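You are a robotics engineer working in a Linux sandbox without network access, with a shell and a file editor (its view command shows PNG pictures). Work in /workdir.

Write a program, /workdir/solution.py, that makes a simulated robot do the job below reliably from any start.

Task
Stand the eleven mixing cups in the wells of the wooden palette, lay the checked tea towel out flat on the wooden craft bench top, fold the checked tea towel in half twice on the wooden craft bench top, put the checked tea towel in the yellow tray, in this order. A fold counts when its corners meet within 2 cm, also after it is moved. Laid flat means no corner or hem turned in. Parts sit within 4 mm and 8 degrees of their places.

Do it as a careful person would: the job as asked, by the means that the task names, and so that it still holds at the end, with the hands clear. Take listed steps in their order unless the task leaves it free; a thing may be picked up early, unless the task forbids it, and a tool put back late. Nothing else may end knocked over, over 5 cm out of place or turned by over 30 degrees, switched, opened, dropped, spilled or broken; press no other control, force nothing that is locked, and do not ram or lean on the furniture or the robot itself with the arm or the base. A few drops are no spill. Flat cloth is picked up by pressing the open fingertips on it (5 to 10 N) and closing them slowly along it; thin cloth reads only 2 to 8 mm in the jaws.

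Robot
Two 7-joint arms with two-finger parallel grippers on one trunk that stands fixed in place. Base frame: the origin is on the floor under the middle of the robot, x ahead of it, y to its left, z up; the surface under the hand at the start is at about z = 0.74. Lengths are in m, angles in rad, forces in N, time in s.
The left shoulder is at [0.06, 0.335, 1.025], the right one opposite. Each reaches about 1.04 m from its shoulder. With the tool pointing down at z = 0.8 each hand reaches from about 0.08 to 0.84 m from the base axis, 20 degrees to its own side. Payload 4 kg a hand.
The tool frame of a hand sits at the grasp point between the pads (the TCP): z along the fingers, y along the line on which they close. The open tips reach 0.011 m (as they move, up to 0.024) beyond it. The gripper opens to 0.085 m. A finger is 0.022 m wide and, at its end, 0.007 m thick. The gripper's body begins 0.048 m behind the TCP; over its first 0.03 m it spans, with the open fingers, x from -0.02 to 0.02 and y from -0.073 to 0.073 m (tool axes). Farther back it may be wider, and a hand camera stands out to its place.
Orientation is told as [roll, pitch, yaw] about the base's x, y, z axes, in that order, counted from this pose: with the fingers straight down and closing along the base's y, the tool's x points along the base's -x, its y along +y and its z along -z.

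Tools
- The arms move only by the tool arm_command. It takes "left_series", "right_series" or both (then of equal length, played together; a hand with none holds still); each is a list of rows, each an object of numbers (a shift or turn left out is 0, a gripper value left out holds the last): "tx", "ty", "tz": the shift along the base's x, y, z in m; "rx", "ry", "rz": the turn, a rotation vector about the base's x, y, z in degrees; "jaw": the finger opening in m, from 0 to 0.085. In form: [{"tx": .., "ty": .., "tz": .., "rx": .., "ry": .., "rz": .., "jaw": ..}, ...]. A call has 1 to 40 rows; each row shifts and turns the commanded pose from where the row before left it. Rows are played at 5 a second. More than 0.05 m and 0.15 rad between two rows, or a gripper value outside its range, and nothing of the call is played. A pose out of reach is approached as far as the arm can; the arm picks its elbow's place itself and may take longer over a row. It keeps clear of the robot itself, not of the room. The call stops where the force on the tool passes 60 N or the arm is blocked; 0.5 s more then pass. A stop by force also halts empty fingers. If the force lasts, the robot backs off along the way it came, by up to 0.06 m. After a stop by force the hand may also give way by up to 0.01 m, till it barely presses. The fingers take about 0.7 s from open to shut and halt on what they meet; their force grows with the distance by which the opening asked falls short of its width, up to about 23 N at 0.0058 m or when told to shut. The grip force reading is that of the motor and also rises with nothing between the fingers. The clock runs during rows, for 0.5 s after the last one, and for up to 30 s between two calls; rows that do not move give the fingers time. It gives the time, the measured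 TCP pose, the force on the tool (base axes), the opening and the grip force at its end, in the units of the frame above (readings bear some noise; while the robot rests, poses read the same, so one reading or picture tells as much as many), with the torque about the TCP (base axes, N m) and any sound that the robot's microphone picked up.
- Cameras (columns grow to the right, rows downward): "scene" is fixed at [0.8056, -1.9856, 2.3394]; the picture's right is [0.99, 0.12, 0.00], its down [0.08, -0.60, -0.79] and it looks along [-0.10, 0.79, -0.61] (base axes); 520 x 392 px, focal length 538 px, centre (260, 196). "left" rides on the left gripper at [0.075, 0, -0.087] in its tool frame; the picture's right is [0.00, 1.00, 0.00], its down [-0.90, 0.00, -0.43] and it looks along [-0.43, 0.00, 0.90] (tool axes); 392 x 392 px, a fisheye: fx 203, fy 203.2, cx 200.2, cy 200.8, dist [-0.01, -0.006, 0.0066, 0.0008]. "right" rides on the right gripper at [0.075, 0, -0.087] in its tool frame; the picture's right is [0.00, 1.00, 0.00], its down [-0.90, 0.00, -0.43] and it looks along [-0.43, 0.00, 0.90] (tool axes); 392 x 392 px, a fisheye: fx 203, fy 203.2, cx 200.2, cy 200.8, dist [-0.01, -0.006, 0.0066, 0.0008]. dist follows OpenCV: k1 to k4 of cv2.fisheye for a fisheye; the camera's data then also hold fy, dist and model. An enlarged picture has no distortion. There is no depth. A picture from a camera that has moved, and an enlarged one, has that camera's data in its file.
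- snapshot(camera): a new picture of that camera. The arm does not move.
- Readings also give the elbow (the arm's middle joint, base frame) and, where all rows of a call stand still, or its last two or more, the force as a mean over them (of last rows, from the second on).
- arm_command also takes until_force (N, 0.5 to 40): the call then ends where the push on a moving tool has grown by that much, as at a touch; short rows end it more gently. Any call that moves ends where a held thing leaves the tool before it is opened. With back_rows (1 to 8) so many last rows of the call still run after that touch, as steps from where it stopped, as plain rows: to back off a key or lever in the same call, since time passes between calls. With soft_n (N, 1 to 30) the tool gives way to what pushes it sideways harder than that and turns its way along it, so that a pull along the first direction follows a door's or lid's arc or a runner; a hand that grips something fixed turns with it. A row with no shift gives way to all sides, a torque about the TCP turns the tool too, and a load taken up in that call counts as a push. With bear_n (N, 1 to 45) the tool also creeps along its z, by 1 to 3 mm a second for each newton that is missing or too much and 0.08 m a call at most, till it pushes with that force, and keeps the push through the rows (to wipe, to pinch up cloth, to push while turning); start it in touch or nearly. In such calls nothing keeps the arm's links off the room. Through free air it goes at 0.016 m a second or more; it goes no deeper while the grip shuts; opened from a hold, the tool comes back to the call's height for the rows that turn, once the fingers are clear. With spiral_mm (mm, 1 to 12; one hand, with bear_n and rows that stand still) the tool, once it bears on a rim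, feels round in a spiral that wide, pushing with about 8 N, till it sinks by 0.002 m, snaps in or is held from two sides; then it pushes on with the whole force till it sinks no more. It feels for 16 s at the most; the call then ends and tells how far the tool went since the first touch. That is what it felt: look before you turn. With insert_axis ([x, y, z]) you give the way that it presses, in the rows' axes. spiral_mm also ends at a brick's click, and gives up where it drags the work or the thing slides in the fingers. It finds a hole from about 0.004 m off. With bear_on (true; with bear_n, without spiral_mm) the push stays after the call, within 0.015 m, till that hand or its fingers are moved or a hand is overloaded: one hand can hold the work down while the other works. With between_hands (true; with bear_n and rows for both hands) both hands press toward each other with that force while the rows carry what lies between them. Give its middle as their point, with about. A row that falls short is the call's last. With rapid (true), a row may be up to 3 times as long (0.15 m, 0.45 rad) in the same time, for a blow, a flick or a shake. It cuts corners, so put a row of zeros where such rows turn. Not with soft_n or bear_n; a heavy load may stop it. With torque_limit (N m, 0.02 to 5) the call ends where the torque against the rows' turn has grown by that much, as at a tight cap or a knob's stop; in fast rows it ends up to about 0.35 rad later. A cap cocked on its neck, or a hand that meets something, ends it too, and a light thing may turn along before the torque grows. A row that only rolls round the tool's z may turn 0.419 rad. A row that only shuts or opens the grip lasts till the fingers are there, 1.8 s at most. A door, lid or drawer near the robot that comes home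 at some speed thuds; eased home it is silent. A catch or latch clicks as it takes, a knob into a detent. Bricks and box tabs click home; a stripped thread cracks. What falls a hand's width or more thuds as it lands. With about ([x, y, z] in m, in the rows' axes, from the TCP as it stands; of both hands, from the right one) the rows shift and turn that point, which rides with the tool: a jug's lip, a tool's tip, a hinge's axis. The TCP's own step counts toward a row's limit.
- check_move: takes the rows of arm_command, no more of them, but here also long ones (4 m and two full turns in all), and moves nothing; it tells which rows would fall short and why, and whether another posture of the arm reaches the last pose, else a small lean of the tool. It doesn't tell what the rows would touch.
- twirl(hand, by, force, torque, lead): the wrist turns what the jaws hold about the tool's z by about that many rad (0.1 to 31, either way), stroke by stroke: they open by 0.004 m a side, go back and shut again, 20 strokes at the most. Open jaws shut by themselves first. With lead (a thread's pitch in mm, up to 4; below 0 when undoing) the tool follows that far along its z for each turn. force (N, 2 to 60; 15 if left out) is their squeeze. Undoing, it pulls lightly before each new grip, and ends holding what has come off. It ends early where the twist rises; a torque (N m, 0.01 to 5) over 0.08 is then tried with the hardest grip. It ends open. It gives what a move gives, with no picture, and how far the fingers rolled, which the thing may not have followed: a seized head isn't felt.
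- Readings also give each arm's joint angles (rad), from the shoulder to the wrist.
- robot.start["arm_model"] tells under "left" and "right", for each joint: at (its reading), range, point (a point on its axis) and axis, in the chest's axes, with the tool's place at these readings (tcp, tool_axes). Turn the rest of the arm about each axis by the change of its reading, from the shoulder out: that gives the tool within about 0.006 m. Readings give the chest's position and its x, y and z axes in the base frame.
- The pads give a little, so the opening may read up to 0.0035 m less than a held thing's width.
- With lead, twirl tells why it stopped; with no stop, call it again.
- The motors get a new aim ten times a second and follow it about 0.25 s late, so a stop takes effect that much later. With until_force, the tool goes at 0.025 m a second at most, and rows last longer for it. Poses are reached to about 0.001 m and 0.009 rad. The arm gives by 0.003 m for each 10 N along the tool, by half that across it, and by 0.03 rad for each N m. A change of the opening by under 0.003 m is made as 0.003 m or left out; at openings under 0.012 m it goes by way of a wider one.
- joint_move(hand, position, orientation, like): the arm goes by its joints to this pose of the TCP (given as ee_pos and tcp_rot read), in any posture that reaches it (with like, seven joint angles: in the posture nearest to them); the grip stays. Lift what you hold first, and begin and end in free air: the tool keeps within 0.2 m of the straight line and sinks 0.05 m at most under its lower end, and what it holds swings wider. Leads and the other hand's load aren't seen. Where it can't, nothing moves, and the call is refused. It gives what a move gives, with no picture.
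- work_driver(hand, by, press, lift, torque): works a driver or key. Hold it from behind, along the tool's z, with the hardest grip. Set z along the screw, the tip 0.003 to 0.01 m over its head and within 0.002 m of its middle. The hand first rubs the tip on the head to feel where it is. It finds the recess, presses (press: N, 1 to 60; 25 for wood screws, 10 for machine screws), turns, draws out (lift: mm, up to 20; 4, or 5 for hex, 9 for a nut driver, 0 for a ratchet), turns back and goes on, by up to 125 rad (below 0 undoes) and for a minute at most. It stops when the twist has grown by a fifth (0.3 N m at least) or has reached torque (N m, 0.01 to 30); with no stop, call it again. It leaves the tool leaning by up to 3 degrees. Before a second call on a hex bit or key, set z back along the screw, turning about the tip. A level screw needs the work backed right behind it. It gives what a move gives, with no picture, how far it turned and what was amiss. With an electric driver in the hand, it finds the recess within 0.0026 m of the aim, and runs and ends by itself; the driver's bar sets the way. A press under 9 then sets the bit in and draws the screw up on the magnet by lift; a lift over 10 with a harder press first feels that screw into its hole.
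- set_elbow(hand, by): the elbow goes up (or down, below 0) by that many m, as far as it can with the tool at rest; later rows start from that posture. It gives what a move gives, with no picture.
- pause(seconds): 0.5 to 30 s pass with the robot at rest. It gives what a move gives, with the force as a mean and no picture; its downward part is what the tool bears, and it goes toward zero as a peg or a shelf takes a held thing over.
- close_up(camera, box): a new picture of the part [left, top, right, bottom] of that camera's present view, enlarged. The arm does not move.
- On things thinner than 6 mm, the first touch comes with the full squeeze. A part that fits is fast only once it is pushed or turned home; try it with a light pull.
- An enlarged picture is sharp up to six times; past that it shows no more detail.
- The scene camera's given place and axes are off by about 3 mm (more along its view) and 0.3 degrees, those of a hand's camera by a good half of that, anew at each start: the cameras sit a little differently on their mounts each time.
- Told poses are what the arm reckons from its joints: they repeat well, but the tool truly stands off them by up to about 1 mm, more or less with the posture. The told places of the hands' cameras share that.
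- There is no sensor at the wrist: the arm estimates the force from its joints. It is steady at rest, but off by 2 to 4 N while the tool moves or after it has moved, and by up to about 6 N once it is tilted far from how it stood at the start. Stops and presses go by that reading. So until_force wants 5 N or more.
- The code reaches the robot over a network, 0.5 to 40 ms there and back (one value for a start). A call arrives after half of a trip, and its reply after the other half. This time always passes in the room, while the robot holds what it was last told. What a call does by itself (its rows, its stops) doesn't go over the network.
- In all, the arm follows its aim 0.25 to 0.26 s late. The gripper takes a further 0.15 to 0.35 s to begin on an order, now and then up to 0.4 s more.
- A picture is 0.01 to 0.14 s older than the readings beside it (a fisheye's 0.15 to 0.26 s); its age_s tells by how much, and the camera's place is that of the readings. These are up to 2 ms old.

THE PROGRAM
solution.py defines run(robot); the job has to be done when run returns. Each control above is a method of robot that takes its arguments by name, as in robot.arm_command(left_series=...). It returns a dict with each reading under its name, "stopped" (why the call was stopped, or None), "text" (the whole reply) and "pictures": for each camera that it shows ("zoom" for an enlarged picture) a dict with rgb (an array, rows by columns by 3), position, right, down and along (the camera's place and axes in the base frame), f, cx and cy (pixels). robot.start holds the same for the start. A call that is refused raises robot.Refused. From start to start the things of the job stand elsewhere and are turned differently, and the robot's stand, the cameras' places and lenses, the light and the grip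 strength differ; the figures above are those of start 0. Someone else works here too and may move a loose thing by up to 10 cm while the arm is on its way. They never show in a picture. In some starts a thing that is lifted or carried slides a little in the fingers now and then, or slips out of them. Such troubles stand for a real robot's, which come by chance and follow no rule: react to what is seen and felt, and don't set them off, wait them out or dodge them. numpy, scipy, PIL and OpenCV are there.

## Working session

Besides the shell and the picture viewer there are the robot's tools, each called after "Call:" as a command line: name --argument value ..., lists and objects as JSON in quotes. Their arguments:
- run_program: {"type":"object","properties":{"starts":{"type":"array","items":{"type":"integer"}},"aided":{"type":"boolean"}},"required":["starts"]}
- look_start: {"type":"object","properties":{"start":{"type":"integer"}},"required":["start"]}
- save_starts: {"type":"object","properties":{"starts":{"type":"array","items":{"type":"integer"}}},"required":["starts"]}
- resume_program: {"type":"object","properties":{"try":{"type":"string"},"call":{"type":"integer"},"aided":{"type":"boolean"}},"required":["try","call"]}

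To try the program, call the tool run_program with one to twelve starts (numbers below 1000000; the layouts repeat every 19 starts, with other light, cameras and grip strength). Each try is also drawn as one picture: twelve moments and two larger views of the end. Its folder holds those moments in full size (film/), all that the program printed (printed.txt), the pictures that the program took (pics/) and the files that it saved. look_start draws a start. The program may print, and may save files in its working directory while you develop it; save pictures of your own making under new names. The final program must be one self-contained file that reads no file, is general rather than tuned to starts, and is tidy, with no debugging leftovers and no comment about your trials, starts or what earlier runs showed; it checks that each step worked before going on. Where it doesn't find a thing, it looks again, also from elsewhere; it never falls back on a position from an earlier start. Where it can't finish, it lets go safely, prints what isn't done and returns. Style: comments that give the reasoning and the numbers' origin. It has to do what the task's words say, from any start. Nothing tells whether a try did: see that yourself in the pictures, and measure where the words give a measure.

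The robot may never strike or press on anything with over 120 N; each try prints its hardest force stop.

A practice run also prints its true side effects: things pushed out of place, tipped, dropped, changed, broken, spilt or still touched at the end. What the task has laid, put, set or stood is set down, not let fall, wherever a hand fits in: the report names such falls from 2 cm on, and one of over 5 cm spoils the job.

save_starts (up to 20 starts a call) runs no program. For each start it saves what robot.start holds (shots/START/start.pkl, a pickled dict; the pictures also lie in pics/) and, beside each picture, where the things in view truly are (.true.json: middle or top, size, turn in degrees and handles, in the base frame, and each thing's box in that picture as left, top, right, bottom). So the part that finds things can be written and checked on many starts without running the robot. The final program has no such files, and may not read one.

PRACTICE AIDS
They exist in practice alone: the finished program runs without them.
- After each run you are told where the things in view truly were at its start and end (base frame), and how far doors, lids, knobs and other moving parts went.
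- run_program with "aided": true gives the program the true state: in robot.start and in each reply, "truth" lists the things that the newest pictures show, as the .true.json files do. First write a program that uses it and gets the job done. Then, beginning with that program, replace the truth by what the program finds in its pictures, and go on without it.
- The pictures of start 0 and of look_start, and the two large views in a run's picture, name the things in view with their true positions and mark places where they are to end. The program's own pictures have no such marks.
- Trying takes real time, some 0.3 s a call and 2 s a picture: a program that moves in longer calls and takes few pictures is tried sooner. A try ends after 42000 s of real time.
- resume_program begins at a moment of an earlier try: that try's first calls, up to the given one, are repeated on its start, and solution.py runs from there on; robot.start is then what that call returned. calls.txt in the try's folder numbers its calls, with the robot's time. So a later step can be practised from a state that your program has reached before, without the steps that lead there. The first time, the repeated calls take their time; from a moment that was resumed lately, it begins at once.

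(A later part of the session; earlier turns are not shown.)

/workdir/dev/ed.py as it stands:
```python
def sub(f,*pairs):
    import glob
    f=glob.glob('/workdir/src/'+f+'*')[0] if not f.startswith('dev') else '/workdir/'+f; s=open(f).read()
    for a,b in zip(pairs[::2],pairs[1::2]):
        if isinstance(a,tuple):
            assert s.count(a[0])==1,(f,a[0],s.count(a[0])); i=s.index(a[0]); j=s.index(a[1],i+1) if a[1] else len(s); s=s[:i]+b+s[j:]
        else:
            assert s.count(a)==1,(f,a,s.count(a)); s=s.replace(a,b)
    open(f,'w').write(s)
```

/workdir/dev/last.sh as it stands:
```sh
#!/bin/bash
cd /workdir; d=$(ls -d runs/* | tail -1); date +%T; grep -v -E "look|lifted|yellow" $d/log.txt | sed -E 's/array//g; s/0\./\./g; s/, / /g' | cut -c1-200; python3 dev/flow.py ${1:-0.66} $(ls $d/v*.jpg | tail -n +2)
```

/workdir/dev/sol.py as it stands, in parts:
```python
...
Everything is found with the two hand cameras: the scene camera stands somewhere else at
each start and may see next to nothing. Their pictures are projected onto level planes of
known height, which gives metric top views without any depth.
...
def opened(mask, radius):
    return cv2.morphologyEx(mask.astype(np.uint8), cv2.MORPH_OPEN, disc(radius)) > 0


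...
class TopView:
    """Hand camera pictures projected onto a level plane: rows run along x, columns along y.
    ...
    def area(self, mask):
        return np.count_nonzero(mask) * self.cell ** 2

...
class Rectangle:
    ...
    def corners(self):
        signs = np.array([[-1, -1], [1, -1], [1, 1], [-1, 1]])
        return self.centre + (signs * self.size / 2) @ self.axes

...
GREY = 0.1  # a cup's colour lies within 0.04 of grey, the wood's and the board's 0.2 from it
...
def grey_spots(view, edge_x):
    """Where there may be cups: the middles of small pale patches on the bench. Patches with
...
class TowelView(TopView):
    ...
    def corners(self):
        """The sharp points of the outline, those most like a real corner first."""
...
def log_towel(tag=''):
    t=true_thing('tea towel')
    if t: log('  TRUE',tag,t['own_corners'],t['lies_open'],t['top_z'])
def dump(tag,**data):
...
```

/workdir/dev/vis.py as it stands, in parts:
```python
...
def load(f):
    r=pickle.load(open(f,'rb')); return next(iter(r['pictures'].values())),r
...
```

View /workdir/view/m.jpg

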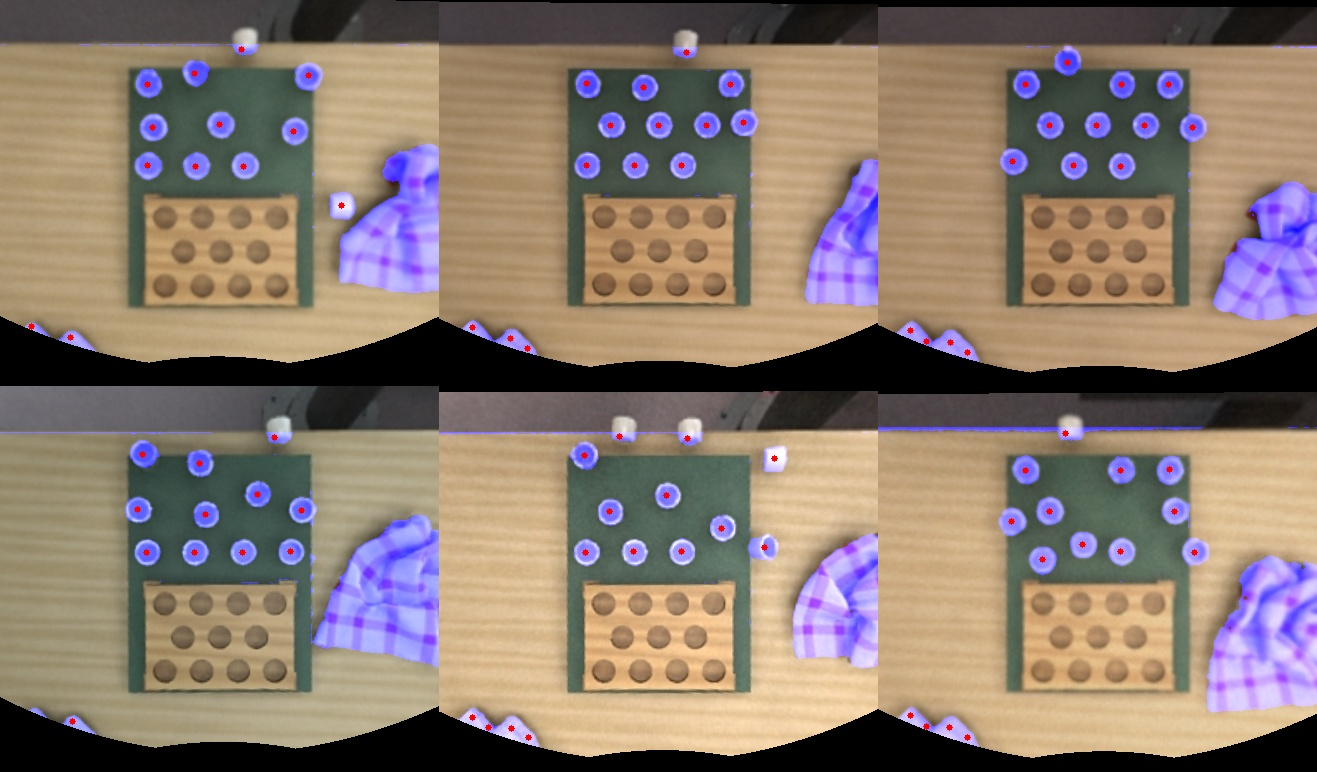

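```bash
cd /workdir && python3 - <<'EOF' && python3 dev/build.py dev/y3.py && python3 dev/boards.py | sort -n -u -k1,1 | sed -E 's/\[[^]]*\]//; s/\[[^]]*\]//; s/ -0\.[0-9]+//' | tr '\n' ';'; echo; python3 dev/brief.py 012 | cut -c1-420
import sys; sys.path.insert(0,'/workdir/dev')
from ed import sub
sub('p4',('def grey_spots','            depth = ndimage'),'''def grey_spots(view, edge_x):
    """Where there may be cups: the middles of small pale patches that show whole. Patches with
    red in them belong to the towel, and the floor is darker than a cup that hangs over it."""
    bright = view.brightness > np.median(view.brightness[view.seen]) - 0.4
    pale = view.seen & (view.yellowness < GREY) & (view.redness > -GREY)
    pale &= view.xy[..., 0] > edge_x - 0.025 * bright
    labels, count = ndimage.label(opened(pale, 0.0045 / view.cell))
    cut_off = set(labels[ndimage.binary_dilation(~view.seen, iterations=2)])
    spots = []
    for patch in (labels == label for label in range(1, count + 1) if label not in cut_off):
        if view.area(patch) < 0.006 and view.redness[patch].max() < 0.3:
''')
EOF
```

```text
0   11 11 [10. 10.];1   11 11 [4. 5.];2   11 11 [5. 5.];3   11 11 [5. 6.];4   11 11 [15. 15.];5   11 11 [5. 6.];6   11 11 [5. 5.];7   11 11 [7. 7.];8   11 11 [ 9. 11.];9   11 11 [7. 7.];10   11 11 [3. 4.];11   11 11 [5. 6.];12   11 11 [6. 7.];13   11 11 [5. 6.];18   11 11 [9. 9.];20   11 11 [5. 6.];21   11 11 [7. 7.];25   11 11 [ 9. 11.];26   17 11 [7. 7.];32   11 11 [5. 7.];35   11 11 [7. 8.];39   11 11 [4. 5.];40   11 11 [6. 7.];43   11 11 [6. 7.];61   11 11 [7. 7.];81   11 11 [4. 6.];101   16 11 [ 8. 11.];123   11 11 [5. 7.];144   11 11 [4. 5.];165   11 11 [4. 4.];185   16 11 [4. 4.];205   11 11 [6. 7.];225   11 11 [6. 7.];245   14 11 [6. 6.];
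21 |29 unravel p7.6 p11.3 s0.442 |60 by hem 0.306 -1 [(0.04, 0.037), (0.04, 0.037)] p5.5/2.1 |77 smooth 7.5 [0.06 0.  ] |91 by hem 0.256 1 [(0.04, 0.049), (0.04, 0.049)] p3.2/2.3 |106 smooth 6.0 [-0.0656 -0.1048] |119 by hem 0.257 -1 [(0.04, 0.037), (0.04, 0.037)] p3.9/3.7 |134 smooth 6.0 [ 0.0793 -0.1033] |146 by hem 0.356 -1 [(0.04, 0.049), (0.04, 0.049)] !!147 right out of reach, approached as far as arm can: row 
39 |29 unravel p3.2 p8.9 s0.344 |60 by hem 0.324 -1 [(0.055, 0.0), (0.04, 0.037)] p4.0/5.3 s0.348 |76 by hem 0.234 1 [(0.04, 0.049), (0.04, 0.049)] p2.4/1.9 |91 smooth 6.0 [-0.0655 -0.0464] FLAT |102 fold 1 p2.4/2.4 RESULT 1 [7. 9.] |120 fold 2 p1.9 RESULT 2 [ 58. 107. 268.] |149 carry p0.0 END Slipped('the left hand holds no cloth') [240s 2018r]
61 |29 unravel p11.5 p9.5 s0.462 |61 unravel p2.8 p8.7 s0.457 |94 by hem 0.222 -1 [(0.04, 0.049), (0.055, 0.0)] p2.5/3.1 s0.231 |110 by hem 0.302 1 [(0.04, 0.049), (0.04, 0.049)] p5.9/6.7 |125 smooth 8.0 [-0.0618 -0.0545] |137 by hem 0.353 -1 [(0.04, 0.049), (0.04, 0.049)] p5.3/5.3 END OutOfTime() [231s 1981r]
81 |29 unravel p2.9 p2.4 s0.414 |60 by hem 0.321 -1 [(0.055, 0.0), (0.04, 0.049)] p2.9/2.4 s0.350 |76 smooth 8.0 [ 0.0788 -0.0697] |88 by hem 0.354 1 [(0.04, 0.049), (0.04, 0.049)] p2.4/2.4 |103 smooth 8.0 [-0.0638 -0.0546] FLAT |114 fold 1 p2.0/2.0 RESULT 1 [ 6. 11.] |130 fold 2 END Trouble('left hand out of reach, approached as far as the arm can: row 6 (row 6: the a [209s 1721r]
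101 |31 unravel p2.3 p2.8 s0.449 |64 by hem 0.21 -1 [(0.04, 0.037), (0.04, 0.037)] p5.3/2.3 |79 smooth 5.0 [0.0711 0.    ] |91 by hem 0.359 1 [(0.04, 0.037), (0.04, 0.037)] p2.1/2.3 |106 smooth 8.0 [-0.0785  0.0223] |118 by hem 0.356 -1 [(0.04, 0.037), (0.04, 0.037)] p2.3/6.4 |133 smooth 8.0 [0.0838 0.0008] |145 by hem 0.362 -1 [(0.04, 0.037), (0.04, 0.037)] p2.3/2.1 END OutOfTime() [234s 1888r]
123 |29 unravel p4.3 p2.3 s0.418 |60 by hem 0.293 -1 [(0.04, 0.037), (0.04, 0.037)] p2.9/4.3 |75 smooth 7.5 [0.084 0.   ] |87 by hem 0.352 -1 [(0.04, 0.037), (0.04, 0.037)] p3.6/3.2 |102 smooth 8.0 [ 0.0857 -0.0683] |114 by hem 0.36 1 [(0.04, 0.049), (0.04, 0.049)] p2.9/2.9 |129 smooth 8.0 [-0.0661 -0.0512] |141 by hem 0.353 -1 [(0.04, 0.049), (0.04, 0.049)] p3.2/2.9 END OutOfTime() [232s 1989r]
144 |29 unravel p2.4 p2.9 s0.428 |61 unravel p2.0 p2.0 s0.435 |92 by hem 0.316 -1 [(0.055, 0.0), (0.04, 0.037)] p8.4/4.8 s0.314 |110 smooth 7.5 [0.0755 0.    ] |124 by hem 0.252 -1 [(0.04, 0.037), (0.04, 0.037)] p2.4/2.4 END OutOfTime() [226s 1966r]
165 |29 unravel p2.0 p5.4 s0.436 |60 by hem 0.252 -1 [(0.04, 0.049), (0.04, 0.049)] p2.4/2.4 |75 smooth 6.0 [ 0.0646 -0.0683] |89 by hem 0.334 1 [(0.04, 0.049), (0.04, 0.049)] p4.1/5.1 |104 smooth 8.0 [-0.0828 -0.0596] |117 unravel p2.4 p2.4 s0.457 END OutOfTime() [226s 2001r]
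185 |29 unravel p9.9 p2.3 s0.405 |60 by hem 0.304 -1 [(0.04, 0.049), (0.04, 0.049)] p4.0/2.6 |75 smooth 8.0 [ 0.0896 -0.0869] FLAT |86 fold 1 p3.3/3.3 RESULT 1 [6. 9.] |102 fold 2 p2.3 RESULT 2 [12. 34. 48.] |129 carry p2.0 RESULT 3 [ 36.  78. 131.] [219s 1823r]
205 |31 unravel p6.8 p2.4 s0.417 |62 by hem 0.284 -1 [(0.055, 0.0), (0.04, 0.037)] p7.7/2.4 s0.331 |80 smooth 5.0 [0.1359 0.    ] |92 by hem 0.271 -1 [(0.04, 0.037), (0.04, 0.037)] p5.3/6.8 |109 smooth 5.5 [0.1572 0.    ] |123 by hem 0.28 -1 [(0.04, 0.049), (0.04, 0.049)] p7.7/2.4 |140 smooth 7.0 [0.0794 0.    ] END OutOfTime() [227s 1867r]
225 |29 unravel p7.2 p2.4 s0.442 |60 by hem 0.331 -1 [(0.055, 0.0), (0.04, 0.037)] p7.7/3.5 s0.350 |76 smooth 8.0 [ 0.1023 -0.0697] FLAT |87 fold 1 p6.1/5.6 END Slipped('stopped in row 2 (left hand): the held thing left the tool; the commanded pos [150s 1229r]
245 |29 unravel p7.6 p6.1 s0.400 |60 unravel p5.0 p6.8 s0.359 |91 by hem 0.231 -1 [(0.04, 0.037), (0.04, 0.037)] p2.9/4.3 |106 smooth 6.0 [0.0671 0.0078] END OutOfTime() [200s 1829r]
```

```bash
cd /workdir && for s in 21 101 123 165 205; do echo -n "$s: "; grep -E "VARIANT lay|sides" runs/012_start$s/log.txt | sed -E 's/^\[([0-9]+)[^]]*\] +/\1:/; s/VARIANT //; s/(\.[0-9]{3})[0-9]+/\1/g; s/0\././g' | tr '\n' ' '; echo; done; python3 dev/flow.py 0.42 $(for s in 21 101 123 165 205; do ls runs/012_start$s/v*towel*.jpg | tail -n +3; echo /; done)
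```

```text
21: 50:lay 0 65:lay 0 96:lay 0 124:lay 2 145:sides [.293 .296 .361  .395 ] [.117, .104, .373, .092] 153:sides [.293 .296 .360 .394] [.118, .102, .370, .093] 153:sides [.293 .296 .360 .394] [.118, .102, .370, .093] 165:sides [.293 .296 .391 .395] [.129, .092, .077, .097] 165:sides [.293 .296 .391 .395] [.129, .092, .077, .097] 177:sides [.293 .296 .381  .395] [.130, .102, .196, .078] 
101: 52:lay 0 69:lay 2 96:lay 2 117:sides [.     .293 .394 .491] [.141, .097, .201, .141] 123:lay 2 144:sides [.257 .293  .395 .400] [.381, .105, .179, .168] 150:lay 0 159:sides [.247 .281 .398 .403 ] [.336, .473, .182, .103] 
123: 50:lay 0 65:lay 2 86:sides [.284  .295 .352 .390] [.152, .189, .351, .057] 92:lay 2 113:sides [.277 .291 .389 .396] [.085, .054, .239, .199] 119:lay 0 146:lay 2 
165: 50:lay 2 65:lay 0 94:lay 2 138:lay 2 
205: 52:lay 0 68:lay 2 97:lay 0 128:lay 2 
(875, 1805, 3)
```

View /workdir/view/m.jpg

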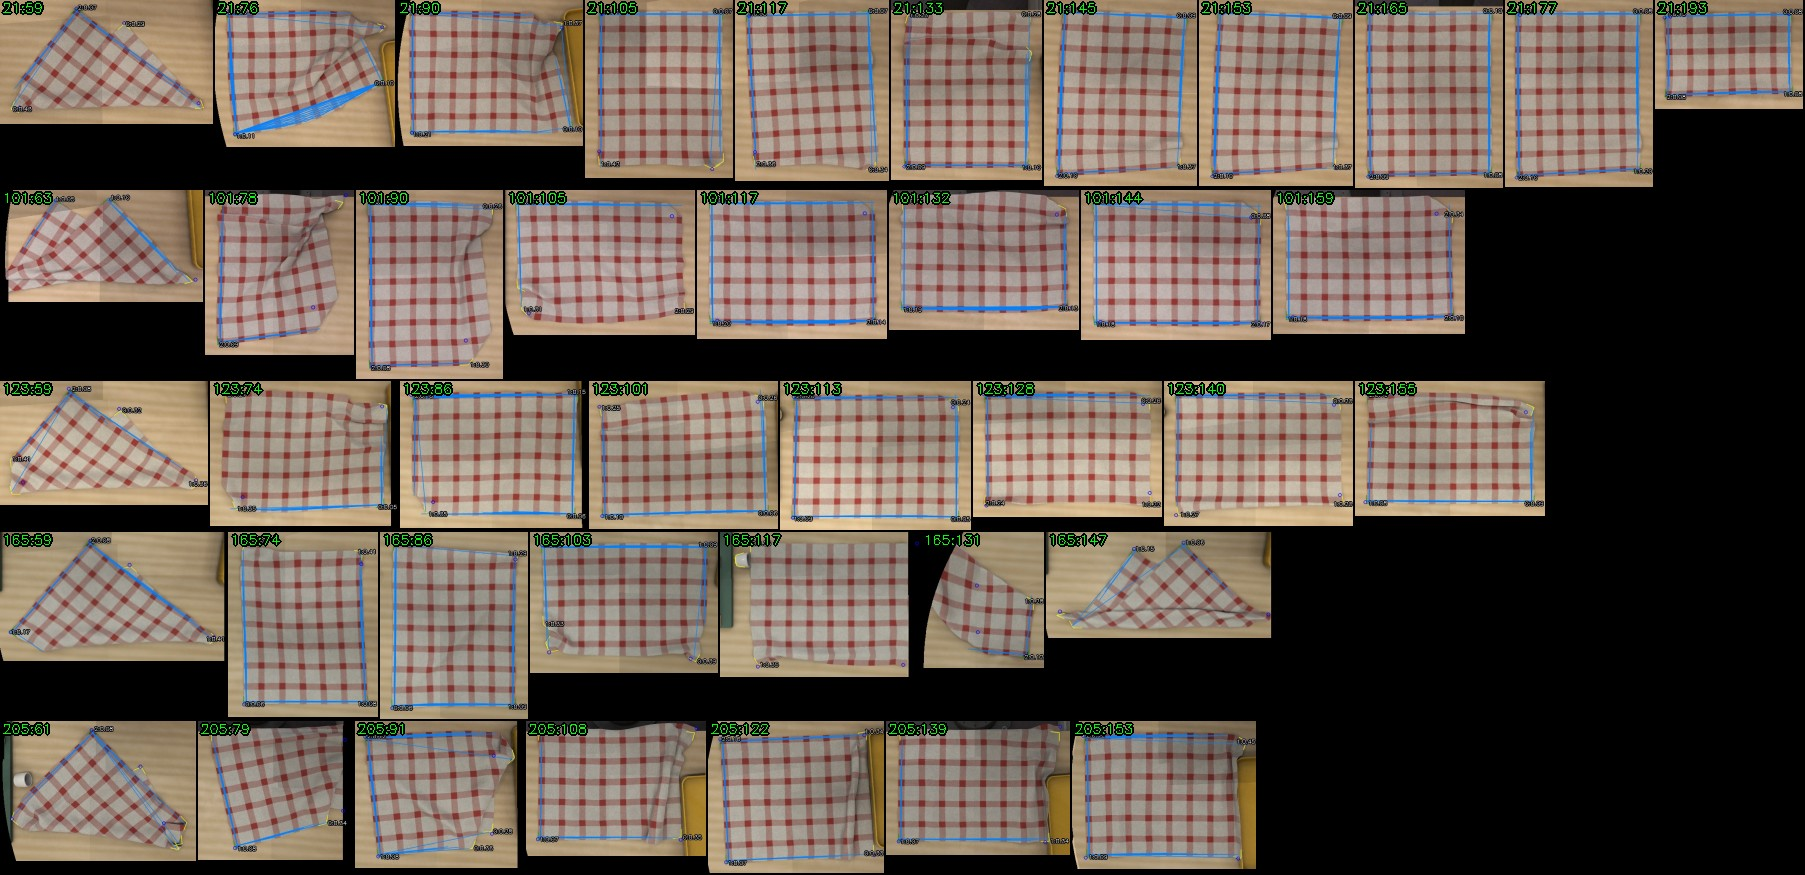

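```bash
cd /workdir && cat > dev/corners.py <<'EOF'
# dev/corners.py RUNDIR:k[:first] ... -> one row of close views of true corner k through the looks
import sys; sys.path.insert(0,'/workdir/dev')
from sol import *
import pickle,glob
rows=[]
for a in sys.argv[1:]:
    r,k,*n=a.split(':'); row=[]
    for f in sorted(glob.glob(f'/workdir/runs/{r}/d*_towel.pkl'))[int(n[0]) if n else 2:][:9]:
        d=pickle.load(open(f,'rb')); t=[t for t in d['truth'] if 'tea' in t['name']][0]; c=np.array(t['own_corners'][int(k)])
        P=[dict(p,cast=p.get('cast',(0,0))) for p in d['pictures']]
        v=TopView(P,c[:2]-0.06,c[:2]+0.06,0.742,0.00075); im=v.rgb[:160,:160,::-1].copy(); cv2.circle(im,(80,80),3,(255,0,0),1)
        cv2.putText(im,glob.glob(f.replace('/d0','/v0')[:-4]+'*')[0].split('_')[-1][:-4]+f' z{c[2]:.3f}',(2,12),0,0.45,(0,255,0),1); row.append(im)
    rows.append(np.hstack(row+[row[0]*0]*(9-len(row))))
cv2.imwrite('/workdir/view/m.jpg',np.vstack(rows))
EOF
for s in 101 123; do grep -E "TRUE  " runs/012_start$s/log.txt | tail -n 3 | cut -c1-140; done
```

```text
[132 198s 1591r]   TRUE  [[0.612, 0.239, 0.741], [0.612, -0.145, 0.741], [0.341, -0.152, 0.727], [0.389, 0.21, 0.741]] 0.95 0.756
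[144 210s 1653r]   TRUE  [[0.693, 0.241, 0.741], [0.69, -0.141, 0.741], [0.404, -0.151, 0.741], [0.441, 0.218, 0.741]] 1.0 0.752
[159 234s 1888r]   TRUE  [[0.635, 0.245, 0.741], [0.634, -0.14, 0.741], [0.355, -0.152, 0.741], [0.387, 0.202, 0.741]] 0.97 0.753
[128 195s 1664r]   TRUE  [[0.449, -0.209, 0.741], [0.473, 0.171, 0.741], [0.685, 0.187, 0.741], [0.715, -0.202, 0.741]] 0.89 0.765
[140 207s 1735r]   TRUE  [[0.384, -0.26, 0.741], [0.414, 0.121, 0.741], [0.629, 0.135, 0.741], [0.677, -0.255, 0.741]] 0.94 0.757
[155 232s 1989r]   TRUE  [[0.335, -0.205, 0.741], [0.38, 0.175, 0.743], [0.597, 0.19, 0.741], [0.594, -0.207, 0.745]] 0.89 0.762
```

```bash
cd /workdir && python3 dev/corners.py 012_start101:3 012_start123:1 012_start123:2 012_start165:1 012_start165:2
```

```text
(no output)
```

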